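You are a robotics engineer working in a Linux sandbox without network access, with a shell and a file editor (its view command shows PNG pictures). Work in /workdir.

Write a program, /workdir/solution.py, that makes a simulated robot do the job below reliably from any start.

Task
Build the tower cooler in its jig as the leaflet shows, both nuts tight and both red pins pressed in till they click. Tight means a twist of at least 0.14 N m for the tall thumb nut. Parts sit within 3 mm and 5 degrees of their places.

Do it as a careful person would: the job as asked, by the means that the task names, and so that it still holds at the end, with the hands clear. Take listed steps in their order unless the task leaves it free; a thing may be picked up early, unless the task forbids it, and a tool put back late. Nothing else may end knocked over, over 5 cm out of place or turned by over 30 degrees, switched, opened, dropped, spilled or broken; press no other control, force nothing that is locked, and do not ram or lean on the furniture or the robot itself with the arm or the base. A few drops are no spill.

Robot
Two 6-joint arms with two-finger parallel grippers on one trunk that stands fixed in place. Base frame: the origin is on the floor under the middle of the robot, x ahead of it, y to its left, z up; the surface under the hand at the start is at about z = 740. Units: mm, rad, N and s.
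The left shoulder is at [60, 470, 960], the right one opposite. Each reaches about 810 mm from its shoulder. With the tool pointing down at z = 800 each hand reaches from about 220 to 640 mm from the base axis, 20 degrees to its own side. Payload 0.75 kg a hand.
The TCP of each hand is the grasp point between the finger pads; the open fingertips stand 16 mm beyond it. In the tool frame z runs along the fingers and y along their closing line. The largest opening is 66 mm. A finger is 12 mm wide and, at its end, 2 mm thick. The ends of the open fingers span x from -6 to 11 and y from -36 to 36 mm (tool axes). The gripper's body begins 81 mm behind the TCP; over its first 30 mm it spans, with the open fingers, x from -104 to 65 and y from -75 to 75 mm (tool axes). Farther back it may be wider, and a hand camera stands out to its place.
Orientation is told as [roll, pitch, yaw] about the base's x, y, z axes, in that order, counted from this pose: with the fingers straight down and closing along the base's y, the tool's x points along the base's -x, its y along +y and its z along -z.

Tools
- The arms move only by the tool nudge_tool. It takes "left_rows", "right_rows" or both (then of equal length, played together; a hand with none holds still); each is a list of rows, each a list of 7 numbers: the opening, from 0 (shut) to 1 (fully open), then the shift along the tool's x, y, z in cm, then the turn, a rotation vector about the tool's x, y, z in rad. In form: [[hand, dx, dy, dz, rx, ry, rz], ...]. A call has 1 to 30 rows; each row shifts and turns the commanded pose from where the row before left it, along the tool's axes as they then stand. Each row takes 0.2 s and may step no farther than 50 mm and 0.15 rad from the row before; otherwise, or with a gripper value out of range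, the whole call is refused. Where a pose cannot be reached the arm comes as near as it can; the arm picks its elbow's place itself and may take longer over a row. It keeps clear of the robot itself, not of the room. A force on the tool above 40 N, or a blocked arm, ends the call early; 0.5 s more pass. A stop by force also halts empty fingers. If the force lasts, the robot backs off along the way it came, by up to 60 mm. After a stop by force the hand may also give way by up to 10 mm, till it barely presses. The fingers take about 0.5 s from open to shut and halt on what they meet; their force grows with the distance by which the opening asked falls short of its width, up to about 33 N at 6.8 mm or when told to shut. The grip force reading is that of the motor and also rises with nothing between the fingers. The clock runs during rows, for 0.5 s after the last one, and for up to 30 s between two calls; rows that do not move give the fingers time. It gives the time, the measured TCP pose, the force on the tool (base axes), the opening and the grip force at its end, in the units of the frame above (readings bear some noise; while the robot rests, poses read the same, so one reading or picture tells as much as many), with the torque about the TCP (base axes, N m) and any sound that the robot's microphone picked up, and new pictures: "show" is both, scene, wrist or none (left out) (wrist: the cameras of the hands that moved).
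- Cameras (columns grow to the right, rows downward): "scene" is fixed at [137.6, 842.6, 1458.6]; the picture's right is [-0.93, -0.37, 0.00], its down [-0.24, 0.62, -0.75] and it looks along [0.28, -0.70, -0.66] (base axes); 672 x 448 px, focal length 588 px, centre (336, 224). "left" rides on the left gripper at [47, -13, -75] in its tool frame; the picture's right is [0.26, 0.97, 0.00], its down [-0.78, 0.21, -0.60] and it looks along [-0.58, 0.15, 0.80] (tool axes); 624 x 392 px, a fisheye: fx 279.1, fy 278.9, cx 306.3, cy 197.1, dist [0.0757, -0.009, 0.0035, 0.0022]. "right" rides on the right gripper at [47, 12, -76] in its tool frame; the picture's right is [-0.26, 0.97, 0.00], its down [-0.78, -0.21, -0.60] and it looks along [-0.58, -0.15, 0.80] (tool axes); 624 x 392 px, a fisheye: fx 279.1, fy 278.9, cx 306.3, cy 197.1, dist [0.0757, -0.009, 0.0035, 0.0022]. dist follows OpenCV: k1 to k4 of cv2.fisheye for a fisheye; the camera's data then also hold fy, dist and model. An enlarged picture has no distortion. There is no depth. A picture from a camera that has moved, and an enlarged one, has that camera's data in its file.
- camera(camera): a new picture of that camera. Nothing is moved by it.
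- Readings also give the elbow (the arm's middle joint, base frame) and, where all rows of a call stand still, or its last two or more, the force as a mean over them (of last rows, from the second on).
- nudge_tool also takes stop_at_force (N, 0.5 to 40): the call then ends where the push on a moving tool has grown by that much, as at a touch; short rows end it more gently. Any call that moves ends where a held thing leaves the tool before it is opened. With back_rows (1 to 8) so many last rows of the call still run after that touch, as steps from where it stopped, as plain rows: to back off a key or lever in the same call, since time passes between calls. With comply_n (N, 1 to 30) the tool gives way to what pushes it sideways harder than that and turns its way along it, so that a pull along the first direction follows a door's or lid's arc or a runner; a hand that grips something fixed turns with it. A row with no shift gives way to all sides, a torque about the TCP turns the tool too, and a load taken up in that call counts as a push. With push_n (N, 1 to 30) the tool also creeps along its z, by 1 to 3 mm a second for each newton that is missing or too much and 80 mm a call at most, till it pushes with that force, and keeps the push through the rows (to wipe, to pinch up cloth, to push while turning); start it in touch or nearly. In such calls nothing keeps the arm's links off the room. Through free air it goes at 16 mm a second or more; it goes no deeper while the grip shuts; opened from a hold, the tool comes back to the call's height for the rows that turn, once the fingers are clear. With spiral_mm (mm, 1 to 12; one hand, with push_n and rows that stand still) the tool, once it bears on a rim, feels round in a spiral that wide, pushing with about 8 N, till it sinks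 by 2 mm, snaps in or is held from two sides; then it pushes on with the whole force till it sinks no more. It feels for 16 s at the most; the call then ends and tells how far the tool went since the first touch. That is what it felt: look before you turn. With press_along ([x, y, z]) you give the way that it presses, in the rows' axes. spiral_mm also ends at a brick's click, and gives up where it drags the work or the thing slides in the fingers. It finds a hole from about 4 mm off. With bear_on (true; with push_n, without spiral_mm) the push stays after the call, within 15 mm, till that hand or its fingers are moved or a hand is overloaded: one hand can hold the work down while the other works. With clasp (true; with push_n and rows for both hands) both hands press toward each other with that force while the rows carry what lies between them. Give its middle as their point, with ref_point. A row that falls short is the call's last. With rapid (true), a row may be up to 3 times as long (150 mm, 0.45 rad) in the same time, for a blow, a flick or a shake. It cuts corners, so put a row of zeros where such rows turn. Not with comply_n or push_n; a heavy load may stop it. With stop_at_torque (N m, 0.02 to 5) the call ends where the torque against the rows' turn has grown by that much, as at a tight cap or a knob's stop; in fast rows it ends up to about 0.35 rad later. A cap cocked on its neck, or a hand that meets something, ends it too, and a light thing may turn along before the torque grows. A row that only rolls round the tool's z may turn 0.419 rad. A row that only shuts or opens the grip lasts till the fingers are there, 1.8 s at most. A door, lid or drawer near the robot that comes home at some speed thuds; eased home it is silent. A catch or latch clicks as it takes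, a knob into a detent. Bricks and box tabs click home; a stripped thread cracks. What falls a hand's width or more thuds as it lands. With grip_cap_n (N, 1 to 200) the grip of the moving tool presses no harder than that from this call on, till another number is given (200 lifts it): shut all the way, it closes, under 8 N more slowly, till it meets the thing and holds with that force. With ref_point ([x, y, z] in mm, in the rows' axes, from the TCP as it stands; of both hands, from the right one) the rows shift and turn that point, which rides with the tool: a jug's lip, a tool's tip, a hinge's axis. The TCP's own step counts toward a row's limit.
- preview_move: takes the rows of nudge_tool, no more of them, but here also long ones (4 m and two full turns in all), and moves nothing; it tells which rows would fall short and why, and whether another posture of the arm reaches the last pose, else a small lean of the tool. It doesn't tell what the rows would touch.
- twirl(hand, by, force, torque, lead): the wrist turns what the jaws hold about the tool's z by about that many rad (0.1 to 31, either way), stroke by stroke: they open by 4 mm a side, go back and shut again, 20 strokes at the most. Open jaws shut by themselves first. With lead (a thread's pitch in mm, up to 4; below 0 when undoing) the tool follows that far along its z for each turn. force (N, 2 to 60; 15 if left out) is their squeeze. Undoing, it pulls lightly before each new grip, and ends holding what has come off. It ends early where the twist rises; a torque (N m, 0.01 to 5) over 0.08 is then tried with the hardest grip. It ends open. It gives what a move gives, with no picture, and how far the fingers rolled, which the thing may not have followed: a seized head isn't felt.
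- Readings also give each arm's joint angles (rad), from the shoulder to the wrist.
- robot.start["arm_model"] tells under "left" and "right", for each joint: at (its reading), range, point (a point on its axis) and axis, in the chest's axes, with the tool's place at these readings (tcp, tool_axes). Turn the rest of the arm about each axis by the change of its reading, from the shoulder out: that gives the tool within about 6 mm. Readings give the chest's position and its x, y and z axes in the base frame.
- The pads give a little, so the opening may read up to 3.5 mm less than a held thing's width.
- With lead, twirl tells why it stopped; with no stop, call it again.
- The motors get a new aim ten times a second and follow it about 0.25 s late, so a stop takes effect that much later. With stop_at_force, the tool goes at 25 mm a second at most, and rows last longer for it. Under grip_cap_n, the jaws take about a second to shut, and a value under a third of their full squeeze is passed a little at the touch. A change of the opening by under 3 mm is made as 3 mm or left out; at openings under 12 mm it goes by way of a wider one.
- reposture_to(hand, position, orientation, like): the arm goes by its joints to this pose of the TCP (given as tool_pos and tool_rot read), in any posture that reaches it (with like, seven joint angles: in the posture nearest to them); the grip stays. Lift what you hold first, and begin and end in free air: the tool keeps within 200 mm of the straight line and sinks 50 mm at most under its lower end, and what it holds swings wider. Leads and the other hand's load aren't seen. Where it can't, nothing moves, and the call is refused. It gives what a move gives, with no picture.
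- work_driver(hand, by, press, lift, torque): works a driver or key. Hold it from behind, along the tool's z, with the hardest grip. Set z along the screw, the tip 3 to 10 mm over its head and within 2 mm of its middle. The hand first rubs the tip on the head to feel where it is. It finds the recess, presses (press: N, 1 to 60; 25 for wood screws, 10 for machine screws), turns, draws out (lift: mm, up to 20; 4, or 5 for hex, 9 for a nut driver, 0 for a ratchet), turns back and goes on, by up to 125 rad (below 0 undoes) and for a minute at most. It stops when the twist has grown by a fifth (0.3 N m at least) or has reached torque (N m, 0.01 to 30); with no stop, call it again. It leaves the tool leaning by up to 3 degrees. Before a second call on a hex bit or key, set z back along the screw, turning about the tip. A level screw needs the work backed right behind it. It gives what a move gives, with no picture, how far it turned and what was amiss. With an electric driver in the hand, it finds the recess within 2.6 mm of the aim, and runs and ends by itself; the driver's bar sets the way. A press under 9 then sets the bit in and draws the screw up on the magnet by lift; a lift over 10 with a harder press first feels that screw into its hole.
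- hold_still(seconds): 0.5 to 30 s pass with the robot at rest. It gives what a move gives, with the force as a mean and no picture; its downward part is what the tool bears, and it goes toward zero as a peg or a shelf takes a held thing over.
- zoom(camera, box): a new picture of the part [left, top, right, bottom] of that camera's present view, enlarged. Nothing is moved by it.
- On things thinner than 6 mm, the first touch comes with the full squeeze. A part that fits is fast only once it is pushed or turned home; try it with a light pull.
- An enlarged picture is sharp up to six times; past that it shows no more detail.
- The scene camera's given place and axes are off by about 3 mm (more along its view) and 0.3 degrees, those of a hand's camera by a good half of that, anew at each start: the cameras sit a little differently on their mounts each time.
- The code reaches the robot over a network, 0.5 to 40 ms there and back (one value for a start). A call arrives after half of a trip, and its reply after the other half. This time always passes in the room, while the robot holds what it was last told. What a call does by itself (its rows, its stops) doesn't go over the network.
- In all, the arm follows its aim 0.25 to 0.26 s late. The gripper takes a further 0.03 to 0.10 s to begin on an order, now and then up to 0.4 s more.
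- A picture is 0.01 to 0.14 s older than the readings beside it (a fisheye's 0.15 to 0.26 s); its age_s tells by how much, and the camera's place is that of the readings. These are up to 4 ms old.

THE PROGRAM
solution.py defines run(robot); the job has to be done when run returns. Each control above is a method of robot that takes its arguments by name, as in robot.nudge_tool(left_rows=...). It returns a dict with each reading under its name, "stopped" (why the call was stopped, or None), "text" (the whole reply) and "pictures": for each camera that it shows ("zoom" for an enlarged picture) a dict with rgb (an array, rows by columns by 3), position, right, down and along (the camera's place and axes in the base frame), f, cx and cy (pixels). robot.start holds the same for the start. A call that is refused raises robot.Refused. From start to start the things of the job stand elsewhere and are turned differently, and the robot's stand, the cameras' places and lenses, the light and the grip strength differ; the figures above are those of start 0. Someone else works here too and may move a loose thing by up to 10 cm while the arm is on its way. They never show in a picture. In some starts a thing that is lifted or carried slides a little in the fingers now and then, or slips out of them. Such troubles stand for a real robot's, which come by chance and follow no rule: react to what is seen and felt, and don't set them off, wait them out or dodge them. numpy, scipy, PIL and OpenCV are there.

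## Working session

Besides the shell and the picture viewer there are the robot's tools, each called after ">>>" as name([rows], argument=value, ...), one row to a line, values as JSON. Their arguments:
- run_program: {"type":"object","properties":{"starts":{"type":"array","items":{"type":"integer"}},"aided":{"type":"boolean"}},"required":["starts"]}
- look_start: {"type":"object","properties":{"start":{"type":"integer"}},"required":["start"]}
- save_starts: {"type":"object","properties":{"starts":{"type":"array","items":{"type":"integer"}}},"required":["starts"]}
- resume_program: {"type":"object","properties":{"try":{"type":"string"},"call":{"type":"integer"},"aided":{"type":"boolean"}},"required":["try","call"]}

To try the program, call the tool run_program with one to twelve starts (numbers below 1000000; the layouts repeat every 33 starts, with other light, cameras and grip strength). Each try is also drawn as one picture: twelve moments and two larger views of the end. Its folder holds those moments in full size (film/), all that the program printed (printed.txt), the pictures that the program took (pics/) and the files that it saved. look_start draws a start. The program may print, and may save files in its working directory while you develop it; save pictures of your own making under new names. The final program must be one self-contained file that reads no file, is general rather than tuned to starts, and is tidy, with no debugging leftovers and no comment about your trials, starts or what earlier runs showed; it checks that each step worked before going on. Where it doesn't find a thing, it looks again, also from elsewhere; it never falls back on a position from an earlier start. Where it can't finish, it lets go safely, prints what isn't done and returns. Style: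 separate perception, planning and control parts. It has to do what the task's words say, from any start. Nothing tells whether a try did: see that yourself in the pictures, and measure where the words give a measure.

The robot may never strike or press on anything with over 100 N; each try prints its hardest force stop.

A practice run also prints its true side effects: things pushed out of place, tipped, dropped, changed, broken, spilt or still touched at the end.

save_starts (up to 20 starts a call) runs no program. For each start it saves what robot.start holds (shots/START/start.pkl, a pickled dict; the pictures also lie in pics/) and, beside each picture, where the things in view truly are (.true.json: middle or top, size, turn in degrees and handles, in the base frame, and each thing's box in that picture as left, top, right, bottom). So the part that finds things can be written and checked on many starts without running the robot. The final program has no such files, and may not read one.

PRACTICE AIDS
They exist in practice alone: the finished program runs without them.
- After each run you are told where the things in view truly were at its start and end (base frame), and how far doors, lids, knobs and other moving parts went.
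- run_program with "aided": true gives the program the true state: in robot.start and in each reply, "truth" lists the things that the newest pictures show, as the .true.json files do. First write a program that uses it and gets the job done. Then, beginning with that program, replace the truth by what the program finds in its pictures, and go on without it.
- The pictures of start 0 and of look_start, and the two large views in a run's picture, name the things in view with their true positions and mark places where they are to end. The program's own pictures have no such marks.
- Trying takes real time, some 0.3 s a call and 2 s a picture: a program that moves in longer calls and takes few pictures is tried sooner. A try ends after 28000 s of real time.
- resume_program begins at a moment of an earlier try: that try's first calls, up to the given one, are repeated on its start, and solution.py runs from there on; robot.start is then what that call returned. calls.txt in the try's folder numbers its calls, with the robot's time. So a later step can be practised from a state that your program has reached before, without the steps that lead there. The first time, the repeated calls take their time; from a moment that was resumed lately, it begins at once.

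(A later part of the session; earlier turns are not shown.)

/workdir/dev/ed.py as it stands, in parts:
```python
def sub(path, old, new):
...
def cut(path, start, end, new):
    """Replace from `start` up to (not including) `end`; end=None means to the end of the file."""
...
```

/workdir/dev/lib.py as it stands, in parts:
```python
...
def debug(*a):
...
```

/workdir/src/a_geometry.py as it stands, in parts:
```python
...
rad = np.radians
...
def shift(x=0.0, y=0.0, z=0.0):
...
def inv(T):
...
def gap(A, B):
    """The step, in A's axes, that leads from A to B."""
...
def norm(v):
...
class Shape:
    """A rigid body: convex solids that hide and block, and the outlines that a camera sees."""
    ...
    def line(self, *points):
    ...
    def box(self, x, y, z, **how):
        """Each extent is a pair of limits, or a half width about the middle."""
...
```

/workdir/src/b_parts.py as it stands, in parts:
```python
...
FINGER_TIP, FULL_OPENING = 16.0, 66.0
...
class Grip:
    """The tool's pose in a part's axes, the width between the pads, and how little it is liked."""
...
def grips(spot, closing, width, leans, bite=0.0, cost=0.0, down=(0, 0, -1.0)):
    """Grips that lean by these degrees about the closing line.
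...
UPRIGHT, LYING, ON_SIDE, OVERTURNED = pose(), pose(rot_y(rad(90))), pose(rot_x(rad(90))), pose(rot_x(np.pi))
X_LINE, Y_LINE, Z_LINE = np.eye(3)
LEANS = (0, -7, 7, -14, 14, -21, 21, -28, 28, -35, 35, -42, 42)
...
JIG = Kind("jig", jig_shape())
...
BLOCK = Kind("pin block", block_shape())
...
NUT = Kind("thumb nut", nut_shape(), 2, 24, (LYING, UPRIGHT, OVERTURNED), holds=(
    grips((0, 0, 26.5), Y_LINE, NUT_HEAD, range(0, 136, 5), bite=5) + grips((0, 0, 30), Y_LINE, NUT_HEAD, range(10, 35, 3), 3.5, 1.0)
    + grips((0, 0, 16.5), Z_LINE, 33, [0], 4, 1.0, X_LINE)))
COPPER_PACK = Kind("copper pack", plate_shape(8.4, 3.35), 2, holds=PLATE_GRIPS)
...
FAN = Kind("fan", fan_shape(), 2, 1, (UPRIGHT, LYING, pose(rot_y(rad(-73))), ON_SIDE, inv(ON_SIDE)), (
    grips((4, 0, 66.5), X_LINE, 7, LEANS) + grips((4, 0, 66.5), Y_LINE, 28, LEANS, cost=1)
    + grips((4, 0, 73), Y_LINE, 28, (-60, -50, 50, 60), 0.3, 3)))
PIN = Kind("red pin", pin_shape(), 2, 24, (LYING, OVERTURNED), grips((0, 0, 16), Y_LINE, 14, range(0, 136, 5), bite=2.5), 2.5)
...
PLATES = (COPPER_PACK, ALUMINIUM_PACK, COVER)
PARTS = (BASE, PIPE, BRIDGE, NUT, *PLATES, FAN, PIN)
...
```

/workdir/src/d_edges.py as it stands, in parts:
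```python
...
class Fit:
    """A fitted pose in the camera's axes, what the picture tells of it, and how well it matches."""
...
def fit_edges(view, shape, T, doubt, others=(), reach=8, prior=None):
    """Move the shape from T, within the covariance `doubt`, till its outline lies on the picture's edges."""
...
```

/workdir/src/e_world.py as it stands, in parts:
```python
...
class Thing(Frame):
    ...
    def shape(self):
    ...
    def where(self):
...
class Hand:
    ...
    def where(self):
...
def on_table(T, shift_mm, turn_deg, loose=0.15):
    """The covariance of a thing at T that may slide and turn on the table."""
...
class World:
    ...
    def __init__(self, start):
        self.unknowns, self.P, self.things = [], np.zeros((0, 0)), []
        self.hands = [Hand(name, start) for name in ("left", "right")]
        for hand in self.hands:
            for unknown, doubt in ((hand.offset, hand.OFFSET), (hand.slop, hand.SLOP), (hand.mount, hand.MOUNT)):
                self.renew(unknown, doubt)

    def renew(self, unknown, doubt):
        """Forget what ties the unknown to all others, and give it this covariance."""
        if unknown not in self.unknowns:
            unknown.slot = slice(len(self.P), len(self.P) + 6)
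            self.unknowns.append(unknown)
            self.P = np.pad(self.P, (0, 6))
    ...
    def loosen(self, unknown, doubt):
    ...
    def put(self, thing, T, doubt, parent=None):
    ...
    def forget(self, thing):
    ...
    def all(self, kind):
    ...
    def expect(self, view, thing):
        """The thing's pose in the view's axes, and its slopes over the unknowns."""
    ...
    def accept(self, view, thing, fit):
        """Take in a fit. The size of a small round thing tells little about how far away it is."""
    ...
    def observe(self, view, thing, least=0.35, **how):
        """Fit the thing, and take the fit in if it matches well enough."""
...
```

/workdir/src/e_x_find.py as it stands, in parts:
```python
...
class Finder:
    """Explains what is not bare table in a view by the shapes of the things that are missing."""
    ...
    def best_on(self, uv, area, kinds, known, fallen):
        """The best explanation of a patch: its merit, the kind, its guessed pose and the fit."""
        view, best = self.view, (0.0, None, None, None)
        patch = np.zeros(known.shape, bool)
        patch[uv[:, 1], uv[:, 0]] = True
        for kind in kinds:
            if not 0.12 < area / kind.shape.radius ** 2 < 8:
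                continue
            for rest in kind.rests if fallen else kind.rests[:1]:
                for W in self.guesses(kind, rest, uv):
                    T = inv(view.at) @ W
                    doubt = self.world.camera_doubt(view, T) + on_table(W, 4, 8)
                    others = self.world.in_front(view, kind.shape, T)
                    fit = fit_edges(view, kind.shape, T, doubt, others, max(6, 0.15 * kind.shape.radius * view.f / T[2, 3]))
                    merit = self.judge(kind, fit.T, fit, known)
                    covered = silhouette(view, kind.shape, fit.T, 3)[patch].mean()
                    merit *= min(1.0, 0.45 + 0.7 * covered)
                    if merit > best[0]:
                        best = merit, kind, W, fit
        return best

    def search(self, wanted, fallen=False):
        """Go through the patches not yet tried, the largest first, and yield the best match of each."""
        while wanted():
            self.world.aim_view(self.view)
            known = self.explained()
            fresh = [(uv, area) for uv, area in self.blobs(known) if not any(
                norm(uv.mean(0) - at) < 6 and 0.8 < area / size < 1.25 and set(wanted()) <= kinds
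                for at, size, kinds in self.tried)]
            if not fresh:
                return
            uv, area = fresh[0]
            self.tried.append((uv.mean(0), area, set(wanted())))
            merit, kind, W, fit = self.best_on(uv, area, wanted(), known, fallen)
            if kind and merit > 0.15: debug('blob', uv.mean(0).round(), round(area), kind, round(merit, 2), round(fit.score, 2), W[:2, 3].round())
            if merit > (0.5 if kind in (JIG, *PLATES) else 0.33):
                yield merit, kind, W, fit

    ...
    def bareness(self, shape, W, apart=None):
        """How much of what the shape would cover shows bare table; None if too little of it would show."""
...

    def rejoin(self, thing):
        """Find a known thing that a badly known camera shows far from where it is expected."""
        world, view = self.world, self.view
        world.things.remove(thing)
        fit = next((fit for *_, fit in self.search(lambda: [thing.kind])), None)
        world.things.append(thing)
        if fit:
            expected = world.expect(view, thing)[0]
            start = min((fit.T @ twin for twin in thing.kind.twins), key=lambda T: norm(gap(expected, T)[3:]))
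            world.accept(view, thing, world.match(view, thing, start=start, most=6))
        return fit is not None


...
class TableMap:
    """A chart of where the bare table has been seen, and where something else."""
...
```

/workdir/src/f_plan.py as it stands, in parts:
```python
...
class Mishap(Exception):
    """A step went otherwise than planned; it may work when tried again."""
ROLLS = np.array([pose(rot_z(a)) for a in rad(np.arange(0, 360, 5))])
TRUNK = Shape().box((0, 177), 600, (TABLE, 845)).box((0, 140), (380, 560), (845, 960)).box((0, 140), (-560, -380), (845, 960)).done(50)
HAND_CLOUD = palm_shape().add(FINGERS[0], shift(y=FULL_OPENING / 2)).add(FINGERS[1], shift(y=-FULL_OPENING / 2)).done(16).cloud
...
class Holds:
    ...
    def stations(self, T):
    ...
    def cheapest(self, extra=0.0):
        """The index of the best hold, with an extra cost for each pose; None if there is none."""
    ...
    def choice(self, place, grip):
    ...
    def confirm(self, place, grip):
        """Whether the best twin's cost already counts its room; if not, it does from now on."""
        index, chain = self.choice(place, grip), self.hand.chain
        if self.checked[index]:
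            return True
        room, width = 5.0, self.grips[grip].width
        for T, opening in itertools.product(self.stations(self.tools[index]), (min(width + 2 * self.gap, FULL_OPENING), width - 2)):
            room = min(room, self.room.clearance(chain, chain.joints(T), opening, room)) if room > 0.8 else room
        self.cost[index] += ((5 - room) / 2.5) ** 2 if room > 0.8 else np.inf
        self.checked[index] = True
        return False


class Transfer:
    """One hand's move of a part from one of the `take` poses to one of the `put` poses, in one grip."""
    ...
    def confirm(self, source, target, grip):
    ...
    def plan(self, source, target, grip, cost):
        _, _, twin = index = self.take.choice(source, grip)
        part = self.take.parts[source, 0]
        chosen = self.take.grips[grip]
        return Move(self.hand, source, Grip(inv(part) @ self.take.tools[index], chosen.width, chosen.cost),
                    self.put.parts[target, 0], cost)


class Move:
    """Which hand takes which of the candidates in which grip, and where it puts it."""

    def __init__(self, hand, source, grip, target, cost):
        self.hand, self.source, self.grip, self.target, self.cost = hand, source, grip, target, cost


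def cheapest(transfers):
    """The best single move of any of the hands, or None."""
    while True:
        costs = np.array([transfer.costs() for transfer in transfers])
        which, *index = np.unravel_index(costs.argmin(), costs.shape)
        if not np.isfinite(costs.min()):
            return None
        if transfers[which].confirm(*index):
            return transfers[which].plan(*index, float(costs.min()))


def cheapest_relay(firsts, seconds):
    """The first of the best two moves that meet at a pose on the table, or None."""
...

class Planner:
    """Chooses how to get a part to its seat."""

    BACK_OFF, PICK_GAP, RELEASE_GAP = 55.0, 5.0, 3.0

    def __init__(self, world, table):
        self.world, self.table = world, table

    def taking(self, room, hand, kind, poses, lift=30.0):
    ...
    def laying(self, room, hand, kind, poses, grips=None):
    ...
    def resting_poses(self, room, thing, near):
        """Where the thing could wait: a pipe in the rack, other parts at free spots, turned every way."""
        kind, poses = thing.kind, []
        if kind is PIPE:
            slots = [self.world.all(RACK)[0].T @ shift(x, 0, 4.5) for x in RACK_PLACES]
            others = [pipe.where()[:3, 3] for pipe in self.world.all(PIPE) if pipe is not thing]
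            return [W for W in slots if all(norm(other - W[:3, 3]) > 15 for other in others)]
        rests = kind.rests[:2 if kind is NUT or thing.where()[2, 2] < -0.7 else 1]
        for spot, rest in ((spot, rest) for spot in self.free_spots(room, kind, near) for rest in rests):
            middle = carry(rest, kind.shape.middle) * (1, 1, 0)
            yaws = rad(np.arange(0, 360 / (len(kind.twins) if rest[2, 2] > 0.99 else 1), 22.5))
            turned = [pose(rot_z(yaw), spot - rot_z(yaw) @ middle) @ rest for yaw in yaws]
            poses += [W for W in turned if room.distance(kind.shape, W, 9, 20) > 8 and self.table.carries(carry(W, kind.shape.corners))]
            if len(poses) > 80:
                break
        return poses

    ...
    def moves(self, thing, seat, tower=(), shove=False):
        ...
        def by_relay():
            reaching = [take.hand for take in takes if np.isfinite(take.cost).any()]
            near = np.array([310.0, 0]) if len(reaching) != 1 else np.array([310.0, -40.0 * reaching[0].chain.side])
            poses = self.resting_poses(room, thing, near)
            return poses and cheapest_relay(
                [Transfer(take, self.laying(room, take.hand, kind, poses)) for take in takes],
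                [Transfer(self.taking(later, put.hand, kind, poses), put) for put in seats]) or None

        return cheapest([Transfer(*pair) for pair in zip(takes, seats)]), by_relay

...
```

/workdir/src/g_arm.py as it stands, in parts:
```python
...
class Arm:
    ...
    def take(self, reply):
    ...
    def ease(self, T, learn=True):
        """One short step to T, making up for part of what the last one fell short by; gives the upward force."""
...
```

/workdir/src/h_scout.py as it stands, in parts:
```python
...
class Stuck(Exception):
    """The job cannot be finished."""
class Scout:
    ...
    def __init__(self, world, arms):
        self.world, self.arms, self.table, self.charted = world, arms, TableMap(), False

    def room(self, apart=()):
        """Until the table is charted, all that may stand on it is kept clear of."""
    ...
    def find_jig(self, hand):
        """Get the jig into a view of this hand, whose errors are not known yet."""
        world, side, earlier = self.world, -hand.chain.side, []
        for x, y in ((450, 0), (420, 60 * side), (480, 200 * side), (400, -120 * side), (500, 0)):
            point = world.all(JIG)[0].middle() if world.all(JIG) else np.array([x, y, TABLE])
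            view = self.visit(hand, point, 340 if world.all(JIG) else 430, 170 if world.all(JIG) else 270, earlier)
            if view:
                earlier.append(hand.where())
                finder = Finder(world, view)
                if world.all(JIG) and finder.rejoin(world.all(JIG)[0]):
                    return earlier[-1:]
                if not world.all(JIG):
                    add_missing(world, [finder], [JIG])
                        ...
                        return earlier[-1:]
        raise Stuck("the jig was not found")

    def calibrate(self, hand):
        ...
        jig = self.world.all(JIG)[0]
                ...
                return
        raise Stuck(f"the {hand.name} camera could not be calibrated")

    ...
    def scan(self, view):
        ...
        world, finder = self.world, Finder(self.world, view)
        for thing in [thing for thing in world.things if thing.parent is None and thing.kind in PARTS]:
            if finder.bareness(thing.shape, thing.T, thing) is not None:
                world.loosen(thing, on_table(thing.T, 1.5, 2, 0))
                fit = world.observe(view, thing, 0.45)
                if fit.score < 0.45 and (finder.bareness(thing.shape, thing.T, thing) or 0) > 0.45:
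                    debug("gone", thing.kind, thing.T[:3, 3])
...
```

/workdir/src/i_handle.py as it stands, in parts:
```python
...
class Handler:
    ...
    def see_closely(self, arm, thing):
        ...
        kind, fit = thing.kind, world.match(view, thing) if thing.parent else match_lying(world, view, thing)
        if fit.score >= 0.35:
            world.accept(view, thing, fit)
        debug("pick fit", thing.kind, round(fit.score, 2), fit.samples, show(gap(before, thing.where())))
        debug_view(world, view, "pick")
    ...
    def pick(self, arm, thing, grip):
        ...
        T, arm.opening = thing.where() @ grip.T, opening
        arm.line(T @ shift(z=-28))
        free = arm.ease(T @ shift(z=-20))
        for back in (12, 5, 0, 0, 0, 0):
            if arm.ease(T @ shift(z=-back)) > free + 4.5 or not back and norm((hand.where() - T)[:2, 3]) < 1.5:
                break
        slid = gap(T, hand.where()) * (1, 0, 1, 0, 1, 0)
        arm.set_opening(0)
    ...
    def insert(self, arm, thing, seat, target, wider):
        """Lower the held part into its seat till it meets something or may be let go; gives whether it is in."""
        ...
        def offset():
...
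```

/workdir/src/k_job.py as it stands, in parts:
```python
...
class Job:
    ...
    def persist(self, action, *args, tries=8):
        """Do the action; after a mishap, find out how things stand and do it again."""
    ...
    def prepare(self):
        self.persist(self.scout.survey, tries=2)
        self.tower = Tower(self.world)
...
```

```bash
cd /workdir; cp -r src /tmp/src_024; cat dev/ed.py; cat > /tmp/e.py <<'E'
from ed import *
# ---- A: finding the jig
sub('e_x_find','''                    fit = fit_edges(view, kind.shape, T, doubt, others, max(6, 0.15 * kind.shape.radius * view.f / T[2, 3]))
''','''                    fit, reach = Fit(T), max(6, 0.15 * kind.shape.radius * view.f / T[2, 3])
                    for _ in range(3 if kind is JIG else 1):
                        fit = fit_edges(view, kind.shape, fit.T, doubt, others, reach)
''')
sub('e_x_find',"if merit > (0.5 if kind in (JIG, *PLATES) else 0.33):","if merit > (0.55 if kind is JIG else 0.5 if kind in PLATES else 0.33):")
sub('e_world','''        for hand in self.hands:
            for unknown, doubt in ((hand.offset, hand.OFFSET), (hand.slop, hand.SLOP), (hand.mount, hand.MOUNT)):
                self.renew(unknown, doubt)
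''','''        for hand in self.hands:
            self.distrust(hand)

    def distrust(self, hand):
        """Forget all that has been learnt about the hand's errors."""
        hand.offset.value, hand.slop.value, hand.mount.T = np.zeros(6), np.zeros(6), hand.given_mount
        for unknown, doubt in ((hand.offset, hand.OFFSET), (hand.slop, hand.SLOP), (hand.mount, hand.MOUNT)):
            self.renew(unknown, doubt)
''')
sub('h_scout','''        self.world, self.arms, self.table, self.charted = world, arms, TableMap(), False
''','''        self.world, self.arms, self.table, self.charted = world, arms, TableMap(), False
        self.riddles, self.first_looks = [], {hand: [] for hand in world.hands}
''')
sub('h_scout',"world, side, earlier = self.world, -hand.chain.side, []","world, side, earlier = self.world, -hand.chain.side, self.first_looks[hand]")
sub('h_scout','''        raise Stuck("the jig was not found")''','''        raise Mishap("the jig was not found")''')
sub('h_scout','''        raise Stuck(f"the {hand.name} camera could not be calibrated")''','''        self.world.distrust(hand)
        if len(self.world.things) == 1 and hand is self.world.hands[0]:
            self.world.forget(jig)
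        raise Mishap(f"the {hand.name} camera could not be calibrated")''')
sub('k_job',"self.persist(self.scout.survey, tries=2)","self.persist(self.scout.survey, tries=4)")
# ---- fixtures are refitted in scans
sub('h_scout','''if thing.parent is None and thing.kind in PARTS]:
            if finder.bareness(thing.shape, thing.T, thing) is not None:
                world.loosen(thing, on_table(thing.T, 1.5, 2, 0))
                fit = world.observe(view, thing, 0.45)
                if fit.score < 0.45 and''','''if thing.parent is None and thing.kind in (BLOCK, *PARTS)]:
            if finder.bareness(thing.shape, thing.T, thing) is not None:
                world.loosen(thing, on_table(thing.T, 2, 2, 0))
                fit = world.observe(view, thing, 0.45)
                if fit.score < 0.45 and''')
# ---- second opinion
sub('e_x_find','''    def rejoin(self, thing):
        """Find a known thing that a badly known camera shows far from where it is expected."""
        world, view = self.world, self.view
        world.things.remove(thing)
        fit = next((fit for *_, fit in self.search(lambda: [thing.kind])), None)
        world.things.append(thing)
        if fit:
            expected = world.expect(view, thing)[0]
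            start = min((fit.T @ twin for twin in thing.kind.twins), key=lambda T: norm(gap(expected, T)[3:]))
            world.accept(view, thing, world.match(view, thing, start=start, most=6))
        return fit is not None
''','''    def afresh(self, thing, fallen=False):
        """The first match of the thing's kind as if the thing were not known: its pose on the table and the fit."""
        self.world.things.remove(thing)
        match = next(self.search(lambda: [thing.kind], fallen), None)
        self.world.things.append(thing)
        return match[2:] if match else (None, None)

    def rejoin(self, thing):
        """Find a known thing that a badly known camera shows far from where it is expected."""
        world, view, fit = self.world, self.view, self.afresh(thing)[1]
        if fit:
            expected = world.expect(view, thing)[0]
            start = min((fit.T @ twin for twin in thing.kind.twins), key=lambda T: norm(gap(expected, T)[3:]))
            world.accept(view, thing, world.match(view, thing, start=start, most=6))
        return fit is not None

    def reconsider(self, thing, known):
        """From afar, small parts look much the same either way round. If this view shows
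        the thing lying otherwise than in the known fit, enter that; gives whether it does."""
        W, fit = self.afresh(thing, True)
        debug("second opinion", round(known.score, 2), fit and (round(fit.score, 2), np.degrees(np.arccos(min(fit.T[:3, 2] @ known.T[:3, 2], 1))).round(), norm(fit.T[:3, 3] - known.T[:3, 3]).round()))
        if fit is None or fit.score < known.score + 0.03 or fit.T[:3, 2] @ known.T[:3, 2] > np.cos(rad(25)):
            return False
        self.world.accept(self.view, self.world.put(thing, W, on_table(W, 50, 30)), fit)
        return True
''')
sub('i_handle','''        if fit.score >= 0.35:
            world.accept(view, thing, fit)
        debug("pick fit"''','''        if thing.parent is None and kind.round and Finder(world, view).reconsider(thing, fit):
            raise Mishap(f"the {kind} lies otherwise than it seemed")
        if fit.score >= 0.35:
            world.accept(view, thing, fit)
        debug("pick fit"''')
# ---- picking
sub('i_handle','''        arm.line(T @ shift(z=-28))
        free = arm.ease(T @ shift(z=-20))
        for back in (12, 5, 0, 0, 0, 0):
            if arm.ease(T @ shift(z=-back)) > free + 4.5 or not back and norm((hand.where() - T)[:2, 3]) < 1.5:
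                break
        slid''','''        hand.shunned.append(T)
        arm.line(T @ shift(z=-28))
        free = min(arm.ease(T @ shift(z=-20)), 4)
        for back in (12, 5, 0, 0, 0, 0):
            if arm.ease(T @ shift(z=-back)) > free + 4.5 or not back and norm((hand.where() - T)[:2, 3]) < 1.5:
                break
        if gap(T, hand.where())[2] < -7:
            arm.line(T @ shift(z=-Planner.BACK_OFF))
            raise Mishap(f"the hand met something on its way to the {thing.kind}")
        hand.shunned.pop()
        slid''')
sub('f_plan','''        for T, opening in itertools.product(self.stations(self.tools[index]), (min(width + 2 * self.gap, FULL_OPENING), width - 2)):
''','''        tool, wide = self.tools[index], min(width + 2 * self.gap, FULL_OPENING)
        on_the_way = [(tool @ shift(z=-back), wide) for back in np.arange(14, self.back, 14)]
        for T, opening in [*itertools.product(self.stations(tool), (wide, width - 2)), *on_the_way]:
''')
sub('f_plan',"Shape().box((0, 177), 600,","Shape().box((0, 181), 600,")
sub('b_parts',"grips((4, 0, 66.5), Y_LINE, 28, LEANS, cost=1)","grips((4, 0, 68.5), Y_LINE, 28, LEANS, cost=1)")
sub('b_parts','''    + grips((0, 0, 16.5), Z_LINE, 33, [0], 4, 1.0, X_LINE)))''','''    + grips((0, 0, 16.5), Z_LINE, 33, [0], 4, 1.0, X_LINE) + grips((0, 0, 9), Y_LINE, 14, (75, 90, 105), 4, 3.0)))''')
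# ---- chains of moves
cut('f_plan','def cheapest(transfers):','class Planner:','''def cheapest(*stages):
    """The first move of the best chain, or None. A stage holds each hand's transfer, and ends where the next begins."""
    while True:
        costs, onward = [np.array([transfer.costs() for transfer in stage]) for stage in stages], [np.zeros(1)]
        for cost in costs[::-1]:
            onward.insert(0, (cost.min((0, 3)) + onward[0]).min(1))
        if not np.isfinite(onward[0][0]):
            return None
        source, chain = 0, []
        for stage, cost, rest in zip(stages, costs, onward[1:]):
            total = cost[:, source] + rest[:, None]
            which, target, grip = np.unravel_index(total.argmin(), total.shape)
            chain.append((stage[which], source, target, grip))
            source = target
        if all(transfer.confirm(*index) for transfer, *index in chain):
            return chain[0][0].plan(*chain[0][1:], float(onward[0][0]))


''')
sub('f_plan','''        return Move(self.hand, source, Grip(inv(part) @ self.take.tools[index], chosen.width, chosen.cost),
                    self.put.parts[target, 0], cost)''','''        return Move(self.hand, Grip(inv(part) @ self.take.tools[index], chosen.width, chosen.cost), self.put.parts[target, 0], cost)''')
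sub('f_plan',"        _, _, twin = index = self.take.choice(source, grip)\n        part = self.take.parts[source, 0]\n        chosen = self.take.grips[grip]\n",
 "        index, part, chosen = self.take.choice(source, grip), self.take.parts[source, 0], self.take.grips[grip]\n")
sub('f_plan','''    """Which hand takes which of the candidates in which grip, and where it puts it."""

    def __init__(self, hand, source, grip, target, cost):
        self.hand, self.source, self.grip, self.target, self.cost = hand, source, grip, target, cost''','''    """Which hand takes a part in which grip, and where it puts it."""

    def __init__(self, hand, grip, target, cost):
        self.hand, self.grip, self.target, self.cost = hand, grip, target, cost''')
sub('f_plan','''            return poses and cheapest_relay(
                [Transfer(take, self.laying(room, take.hand, kind, poses)) for take in takes],
                [Transfer(self.taking(later, put.hand, kind, poses), put) for put in seats]) or None

        return cheapest([Transfer(*pair) for pair in zip(takes, seats)]), by_relay''','''            if not poses:
                return None
            lays = [self.laying(room, hand, kind, poses) for hand in world.hands]
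            retakes = [self.taking(later, hand, kind, poses) for hand in world.hands]
            first, between, last = (list(map(Transfer, *ends)) for ends in ((takes, lays), (retakes, lays), (retakes, seats)))
            return cheapest(first, last) or cheapest(first, between, last)

        return cheapest(list(map(Transfer, takes, seats))), by_relay''')
sub('f_plan',"first, between, last = (list","first, second, last = (list")
sub('f_plan',"cheapest(first, between, last)","cheapest(first, second, last)")
sub('f_plan','''        rests = kind.rests[:2 if kind is NUT or thing.where()[2, 2] < -0.7 else 1]
''','''        rests = kind.rests[:2 if kind is NUT or thing.where()[2, 2] < -0.7 else 1]
        rests = rests + [UPRIGHT] * (kind is PIN and isinstance(thing.parent, Hand))
''')
E
cd dev; PYTHONPATH=. python3 /tmp/e.py; grep -n "\.source" ../src/*.py; dev=1; cd ..; dev/wr 024 2 | grep -A12 "screw right 70" | cut -c1-220 | head -8;  dev/lg 024 2 | grep wrung | awk '{print $1,$4}' | awk '$2!=p{printf "%s:%s ",$1,$2} {p=$2}' | tail -c 600
```

```text
def sub(path, old, new):
    p='/workdir/src/'+path; s=open(p).read()
    assert s.count(old)==1,(s.count(old),old[:70]); open(p,'w').write(s.replace(old,new))
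def cut(path, start, end, new):
    """Replace from `start` up to (not including) `end`; end=None means to the end of the file."""
    p='/workdir/src/'+path; s=open(p).read()
    assert s.count(start)==1,(s.count(start),start); a=s.index(start); b=len(s) if end is None else s.index(end,a+1)
    open(p,'w').write(s[:a]+new+s[b:])
../src/f_plan.py:200:        self.hand, self.source, self.grip, self.target, self.cost = hand, source, grip, target, cost
[437 590] screw right 70.0 10.936384823830277
0.0:L0.012/21.4 0.19:L0.049/21.8 0.39:L0.047/22.1 0.58:L0.07/21.9 0.78:L0.07/21.9 0.97:L0.074/21.8 1.17:L0.121/21.4 1.36:0.098/21.1 1.36:0.074/21.1 1.36:0.068/21.2 1.36:0.125/21.2 1.36:L0.076/21.4 1.36:L0.081/21.4 1.36:0
.088/21.2 1.36:0.134/21.2 1.36:0.12/21.2 1.36:0.09/20.7 1.36:0.063/20.7 1.36:0.077/20.7 1.36:0.07/21.1 1.36:L0.073/21.1 1.36:L0.066/21.1 1.36:0.092/21.2 1.36:0.064/21.2 1.36:0.064/21.2 1.36:0.092/20.6 1.36:0.025/20.6 1.3
6:0.077/20.6 1.36:0.097/20.9 1.36:L0.08/21.1 1.36:L0.087/21.1 1.36:0.082/21.2 1.36:0.088/21.2 1.36:0.066/21.2 1.36:0.083/20.7 1.36:0.062/20.7 1.36:0.076/20.7 1.36:0.085/20.9 1.36:L0.053/20.9 1.36:L0.11/20.9 1.36:0.077/21
.1 1.36:0.072/21.2 1.36:0.042/21.2 1.36:0.06/20.9 1.36:0.076/21.1 1.36:0.067/21.1 1.36:0.078/21.2 1.36:L0.071/21.2 1.36:L0.096/21.2 1.36:0.089/20.7 1.36:0.11/20.7 1.36:0.066/20.9 1.36:0.132/21.1 1.36:0.068/21.1 1.36:0.05
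/21.1 1.36:0.069/21.2 1.36:L0.072/21.2 1.36:L0.026/21.2 1.36:0.053/20.7 1.36:0.074/20.6 1.36:0.097/20.6 1.36:0.073/21.1 1.36:0.122/21.1 1.36:0.049/21.2 1.36:0.051/21.2 1.36:L0.084/21.2 1.36:L0.098/21.2 1.36:0.072/20.9 1.
36:0.149/20.9 1.36:0.087/20.9 1.36:0.066/20.9 1.36:0.057/21.1 1.36:0.031/21.1 1.36:0.04/21.2 1.36:L0.101/21.2 1.36:L0.067/21.2 1.36:0.093/21.2 1.36:0.04/21.2 1.36:0.066/21.2 1.36:0.047/20.6 1.36:0.037/20.6 1.36:0.077/20.
7 1.36:0.113/20.7 1.36:L0.043/20.7 1.36:L0.042/20.7 1.36:0.047/21.2 1.36:0.036/21.2 1.36:0.067/21.2 1.36:0.084/20.6 1.36:0.099/20.6 1.36:0.055/20.6 1.36:0.061/20.6 1.36:L0.091/20.6 1.36:L0.078/20.6 1.36:0.097/21.1 1.36:0
[264:0.33 [266:0.67 [268:1.0 [270:1.33 [272:1.67 [274:2.0 [276:2.33 [278:2.67 [280:3.0 [282:3.33 [284:3.67 [286:4.0 [288:4.33 [290:4.67 [292:5.0 [294:5.33 [296:5.67 [299:6.0 [301:6.33 [450:0.0 [452:0.19 [454:0.39 [456:0.58 [458:0.78 [460:0.97 [462:1.17 [464:1.36 [642:0.0 [644:0.19 [646:0.39 [648:0.58 [650:0.78 [652:0.97 [830:0.0 [832:0.19 [834:0.39 Traceback (most recent call last):
  File "/tmp/e.py", line 3, in <module>
    sub('e_x_find','''                    fit = fit_edges(view, kind.shape, T, doubt, others, max(6, 0.15 * kind.shape.radius * view.f / T[2, 3]))
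    ~~~^^^^^^^^^^^^^^^^^^^^^^^^^^^^^^^^^^^^^^^^^^^^^^^^^^^^^^^^^^^^^^^^^^^^^^^^^^^^^^^^^^^^^^^^^^^^^^^^^^^^^^^^^^^^^^^^^^^^^^^^^^^^^^^^^^^^^^^^^^^
    ''','''                    fit, reach = Fit(T), max(6, 0.15 * kind.shape.radius * view.f / T[2, 3])
    ^^^^^^^^^^^^^^^^^^^^^^^^^^^^^^^^^^^^^^^^^^^^^^^^^^^^^^^^^^^^^^^^^^^^^^^^^^^^^^^^^^^^^^^^^^^^^^^^^^^
                        for _ in range(3 if kind is JIG else 1):
                        ^^^^^^^^^^^^^^^^^^^^^^^^^^^^^^^^^^^^^^^^
                            fit = fit_edges(view, kind.shape, fit.T, doubt, others, reach)
                            ^^^^^^^^^^^^^^^^^^^^^^^^^^^^^^^^^^^^^^^^^^^^^^^^^^^^^^^^^^^^^^
    ''')
    ^^^^
  File "/workdir/dev/ed.py", line 2, in sub
    p='/workdir/src/'+path; s=open(p).read()
                              ~~~~^^^
FileNotFoundError: [Errno 2] No such file or directory: '/workdir/src/e_x_find'
```

```bash
cd /workdir; ls; ls dev src; wc -l src/*.py; cat dev/ed.py; cat /tmp/e.py
```

```text
dev
pics
resume.txt
runs
shots
solution.py
src
start0
v
dev:
build.py
ed.py
fit_al.pkl
fit_base.pkl
fit_block.pkl
fit_bridge.pkl
fit_cover.pkl
fit_cu.pkl
fit_fan.pkl
fit_jig.pkl
fit_nut.pkl
fit_rack.pkl
fitpin.py
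ins.py
ins2.py
k1.py
k2.py
k3.py
k4.py
k5.py
kin0.py
kinfit.py
lg
lib.py
m2.py
meas.py
mont.py
names.py
old_i_job.txt
ortho.py
ovm.py
p1.py
p2.py
p3.py
p4.py
p5.py
r8.py
shapefit.py
shapes0.py
stitch.py
t1.py
t10.py
t11.py
t12.py
t2.py
t3.py
t4.py
t5.py
t6.py
t7.py
t8.py
t9.py
vw.py
wr
x_body.py
x_dbg.py
x_fric.py
x_id.py
x_nut.py
x_nut2.py
x_pin.py
x_run1.py
x_survey.py
x_tq.py

src:
a_geometry.py
b_parts.py
c_kinematics.py
d_edges.py
e_world.py
e_x_find.py
e_y_tower.py
f_plan.py
g_arm.py
h_scout.py
i_handle.py
j_fasten.py
k_job.py
   233 src/a_geometry.py
   243 src/b_parts.py
    76 src/c_kinematics.py
   165 src/d_edges.py
   219 src/e_world.py
   325 src/e_x_find.py
    93 src/e_y_tower.py
   393 src/f_plan.py
   201 src/g_arm.py
   154 src/h_scout.py
   246 src/i_handle.py
    74 src/j_fasten.py
   141 src/k_job.py
  2563 total
def sub(path, old, new):
    p='/workdir/src/'+path; s=open(p).read()
    assert s.count(old)==1,(s.count(old),old[:70]); open(p,'w').write(s.replace(old,new))
def cut(path, start, end, new):
    """Replace from `start` up to (not including) `end`; end=None means to the end of the file."""
    p='/workdir/src/'+path; s=open(p).read()
    assert s.count(start)==1,(s.count(start),start); a=s.index(start); b=len(s) if end is None else s.index(end,a+1)
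    open(p,'w').write(s[:a]+new+s[b:])
from ed import *
# ---- A: finding the jig
sub('e_x_find','''                    fit = fit_edges(view, kind.shape, T, doubt, others, max(6, 0.15 * kind.shape.radius * view.f / T[2, 3]))
''','''                    fit, reach = Fit(T), max(6, 0.15 * kind.shape.radius * view.f / T[2, 3])
                    for _ in range(3 if kind is JIG else 1):
                        fit = fit_edges(view, kind.shape, fit.T, doubt, others, reach)
''')
sub('e_x_find',"if merit > (0.5 if kind in (JIG, *PLATES) else 0.33):","if merit > (0.55 if kind is JIG else 0.5 if kind in PLATES else 0.33):")
sub('e_world','''        for hand in self.hands:
            for unknown, doubt in ((hand.offset, hand.OFFSET), (hand.slop, hand.SLOP), (hand.mount, hand.MOUNT)):
                self.renew(unknown, doubt)
''','''        for hand in self.hands:
            self.distrust(hand)

    def distrust(self, hand):
        """Forget all that has been learnt about the hand's errors."""
        hand.offset.value, hand.slop.value, hand.mount.T = np.zeros(6), np.zeros(6), hand.given_mount
        for unknown, doubt in ((hand.offset, hand.OFFSET), (hand.slop, hand.SLOP), (hand.mount, hand.MOUNT)):
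            self.renew(unknown, doubt)
''')
sub('h_scout','''        self.world, self.arms, self.table, self.charted = world, arms, TableMap(), False
''','''        self.world, self.arms, self.table, self.charted = world, arms, TableMap(), False
        self.riddles, self.first_looks = [], {hand: [] for hand in world.hands}
''')
sub('h_scout',"world, side, earlier = self.world, -hand.chain.side, []","world, side, earlier = self.world, -hand.chain.side, self.first_looks[hand]")
sub('h_scout','''        raise Stuck("the jig was not found")''','''        raise Mishap("the jig was not found")''')
sub('h_scout','''        raise Stuck(f"the {hand.name} camera could not be calibrated")''','''        self.world.distrust(hand)
        if len(self.world.things) == 1 and hand is self.world.hands[0]:
            self.world.forget(jig)
        raise Mishap(f"the {hand.name} camera could not be calibrated")''')
sub('k_job',"self.persist(self.scout.survey, tries=2)","self.persist(self.scout.survey, tries=4)")
# ---- fixtures are refitted in scans
sub('h_scout','''if thing.parent is None and thing.kind in PARTS]:
            if finder.bareness(thing.shape, thing.T, thing) is not None:
                world.loosen(thing, on_table(thing.T, 1.5, 2, 0))
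                fit = world.observe(view, thing, 0.45)
                if fit.score < 0.45 and''','''if thing.parent is None and thing.kind in (BLOCK, *PARTS)]:
            if finder.bareness(thing.shape, thing.T, thing) is not None:
                world.loosen(thing, on_table(thing.T, 2, 2, 0))
                fit = world.observe(view, thing, 0.45)
                if fit.score < 0.45 and''')
# ---- second opinion
sub('e_x_find','''    def rejoin(self, thing):
        """Find a known thing that a badly known camera shows far from where it is expected."""
        world, view = self.world, self.view
        world.things.remove(thing)
        fit = next((fit for *_, fit in self.search(lambda: [thing.kind])), None)
        world.things.append(thing)
        if fit:
            expected = world.expect(view, thing)[0]
            start = min((fit.T @ twin for twin in thing.kind.twins), key=lambda T: norm(gap(expected, T)[3:]))
            world.accept(view, thing, world.match(view, thing, start=start, most=6))
        return fit is not None
''','''    def afresh(self, thing, fallen=False):
        """The first match of the thing's kind as if the thing were not known: its pose on the table and the fit."""
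        self.world.things.remove(thing)
        match = next(self.search(lambda: [thing.kind], fallen), None)
        self.world.things.append(thing)
        return match[2:] if match else (None, None)

    def rejoin(self, thing):
        """Find a known thing that a badly known camera shows far from where it is expected."""
        world, view, fit = self.world, self.view, self.afresh(thing)[1]
        if fit:
            expected = world.expect(view, thing)[0]
            start = min((fit.T @ twin for twin in thing.kind.twins), key=lambda T: norm(gap(expected, T)[3:]))
            world.accept(view, thing, world.match(view, thing, start=start, most=6))
        return fit is not None

    def reconsider(self, thing, known):
        """From afar, small parts look much the same either way round. If this view shows
        the thing lying otherwise than in the known fit, enter that; gives whether it does."""
        W, fit = self.afresh(thing, True)
        debug("second opinion", round(known.score, 2), fit and (round(fit.score, 2), np.degrees(np.arccos(min(fit.T[:3, 2] @ known.T[:3, 2], 1))).round(), norm(fit.T[:3, 3] - known.T[:3, 3]).round()))
        if fit is None or fit.score < known.score + 0.03 or fit.T[:3, 2] @ known.T[:3, 2] > np.cos(rad(25)):
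            return False
        self.world.accept(self.view, self.world.put(thing, W, on_table(W, 50, 30)), fit)
        return True
''')
sub('i_handle','''        if fit.score >= 0.35:
            world.accept(view, thing, fit)
        debug("pick fit"''','''        if thing.parent is None and kind.round and Finder(world, view).reconsider(thing, fit):
            raise Mishap(f"the {kind} lies otherwise than it seemed")
        if fit.score >= 0.35:
            world.accept(view, thing, fit)
        debug("pick fit"''')
# ---- picking
sub('i_handle','''        arm.line(T @ shift(z=-28))
        free = arm.ease(T @ shift(z=-20))
        for back in (12, 5, 0, 0, 0, 0):
            if arm.ease(T @ shift(z=-back)) > free + 4.5 or not back and norm((hand.where() - T)[:2, 3]) < 1.5:
                break
        slid''','''        hand.shunned.append(T)
        arm.line(T @ shift(z=-28))
        free = min(arm.ease(T @ shift(z=-20)), 4)
        for back in (12, 5, 0, 0, 0, 0):
            if arm.ease(T @ shift(z=-back)) > free + 4.5 or not back and norm((hand.where() - T)[:2, 3]) < 1.5:
                break
        if gap(T, hand.where())[2] < -7:
            arm.line(T @ shift(z=-Planner.BACK_OFF))
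            raise Mishap(f"the hand met something on its way to the {thing.kind}")
        hand.shunned.pop()
        slid''')
sub('f_plan','''        for T, opening in itertools.product(self.stations(self.tools[index]), (min(width + 2 * self.gap, FULL_OPENING), width - 2)):
''','''        tool, wide = self.tools[index], min(width + 2 * self.gap, FULL_OPENING)
        on_the_way = [(tool @ shift(z=-back), wide) for back in np.arange(14, self.back, 14)]
        for T, opening in [*itertools.product(self.stations(tool), (wide, width - 2)), *on_the_way]:
''')
sub('f_plan',"Shape().box((0, 177), 600,","Shape().box((0, 181), 600,")
sub('b_parts',"grips((4, 0, 66.5), Y_LINE, 28, LEANS, cost=1)","grips((4, 0, 68.5), Y_LINE, 28, LEANS, cost=1)")
sub('b_parts','''    + grips((0, 0, 16.5), Z_LINE, 33, [0], 4, 1.0, X_LINE)))''','''    + grips((0, 0, 16.5), Z_LINE, 33, [0], 4, 1.0, X_LINE) + grips((0, 0, 9), Y_LINE, 14, (75, 90, 105), 4, 3.0)))''')
# ---- chains of moves
cut('f_plan','def cheapest(transfers):','class Planner:','''def cheapest(*stages):
    """The first move of the best chain, or None. A stage holds each hand's transfer, and ends where the next begins."""
    while True:
        costs, onward = [np.array([transfer.costs() for transfer in stage]) for stage in stages], [np.zeros(1)]
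        for cost in costs[::-1]:
            onward.insert(0, (cost.min((0, 3)) + onward[0]).min(1))
        if not np.isfinite(onward[0][0]):
            return None
        source, chain = 0, []
        for stage, cost, rest in zip(stages, costs, onward[1:]):
            total = cost[:, source] + rest[:, None]
            which, target, grip = np.unravel_index(total.argmin(), total.shape)
            chain.append((stage[which], source, target, grip))
            source = target
        if all(transfer.confirm(*index) for transfer, *index in chain):
            return chain[0][0].plan(*chain[0][1:], float(onward[0][0]))


''')
sub('f_plan','''        return Move(self.hand, source, Grip(inv(part) @ self.take.tools[index], chosen.width, chosen.cost),
                    self.put.parts[target, 0], cost)''','''        return Move(self.hand, Grip(inv(part) @ self.take.tools[index], chosen.width, chosen.cost), self.put.parts[target, 0], cost)''')
sub('f_plan',"        _, _, twin = index = self.take.choice(source, grip)\n        part = self.take.parts[source, 0]\n        chosen = self.take.grips[grip]\n",
 "        index, part, chosen = self.take.choice(source, grip), self.take.parts[source, 0], self.take.grips[grip]\n")
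sub('f_plan','''    """Which hand takes which of the candidates in which grip, and where it puts it."""

    def __init__(self, hand, source, grip, target, cost):
        self.hand, self.source, self.grip, self.target, self.cost = hand, source, grip, target, cost''','''    """Which hand takes a part in which grip, and where it puts it."""

    def __init__(self, hand, grip, target, cost):
        self.hand, self.grip, self.target, self.cost = hand, grip, target, cost''')
sub('f_plan','''            return poses and cheapest_relay(
                [Transfer(take, self.laying(room, take.hand, kind, poses)) for take in takes],
                [Transfer(self.taking(later, put.hand, kind, poses), put) for put in seats]) or None

        return cheapest([Transfer(*pair) for pair in zip(takes, seats)]), by_relay''','''            if not poses:
                return None
            lays = [self.laying(room, hand, kind, poses) for hand in world.hands]
            retakes = [self.taking(later, hand, kind, poses) for hand in world.hands]
            first, between, last = (list(map(Transfer, *ends)) for ends in ((takes, lays), (retakes, lays), (retakes, seats)))
            return cheapest(first, last) or cheapest(first, between, last)

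        return cheapest(list(map(Transfer, takes, seats))), by_relay''')
sub('f_plan',"first, between, last = (list","first, second, last = (list")
sub('f_plan',"cheapest(first, between, last)","cheapest(first, second, last)")
sub('f_plan','''        rests = kind.rests[:2 if kind is NUT or thing.where()[2, 2] < -0.7 else 1]
''','''        rests = kind.rests[:2 if kind is NUT or thing.where()[2, 2] < -0.7 else 1]
        rests = rests + [UPRIGHT] * (kind is PIN and isinstance(thing.parent, Hand))
''')
```

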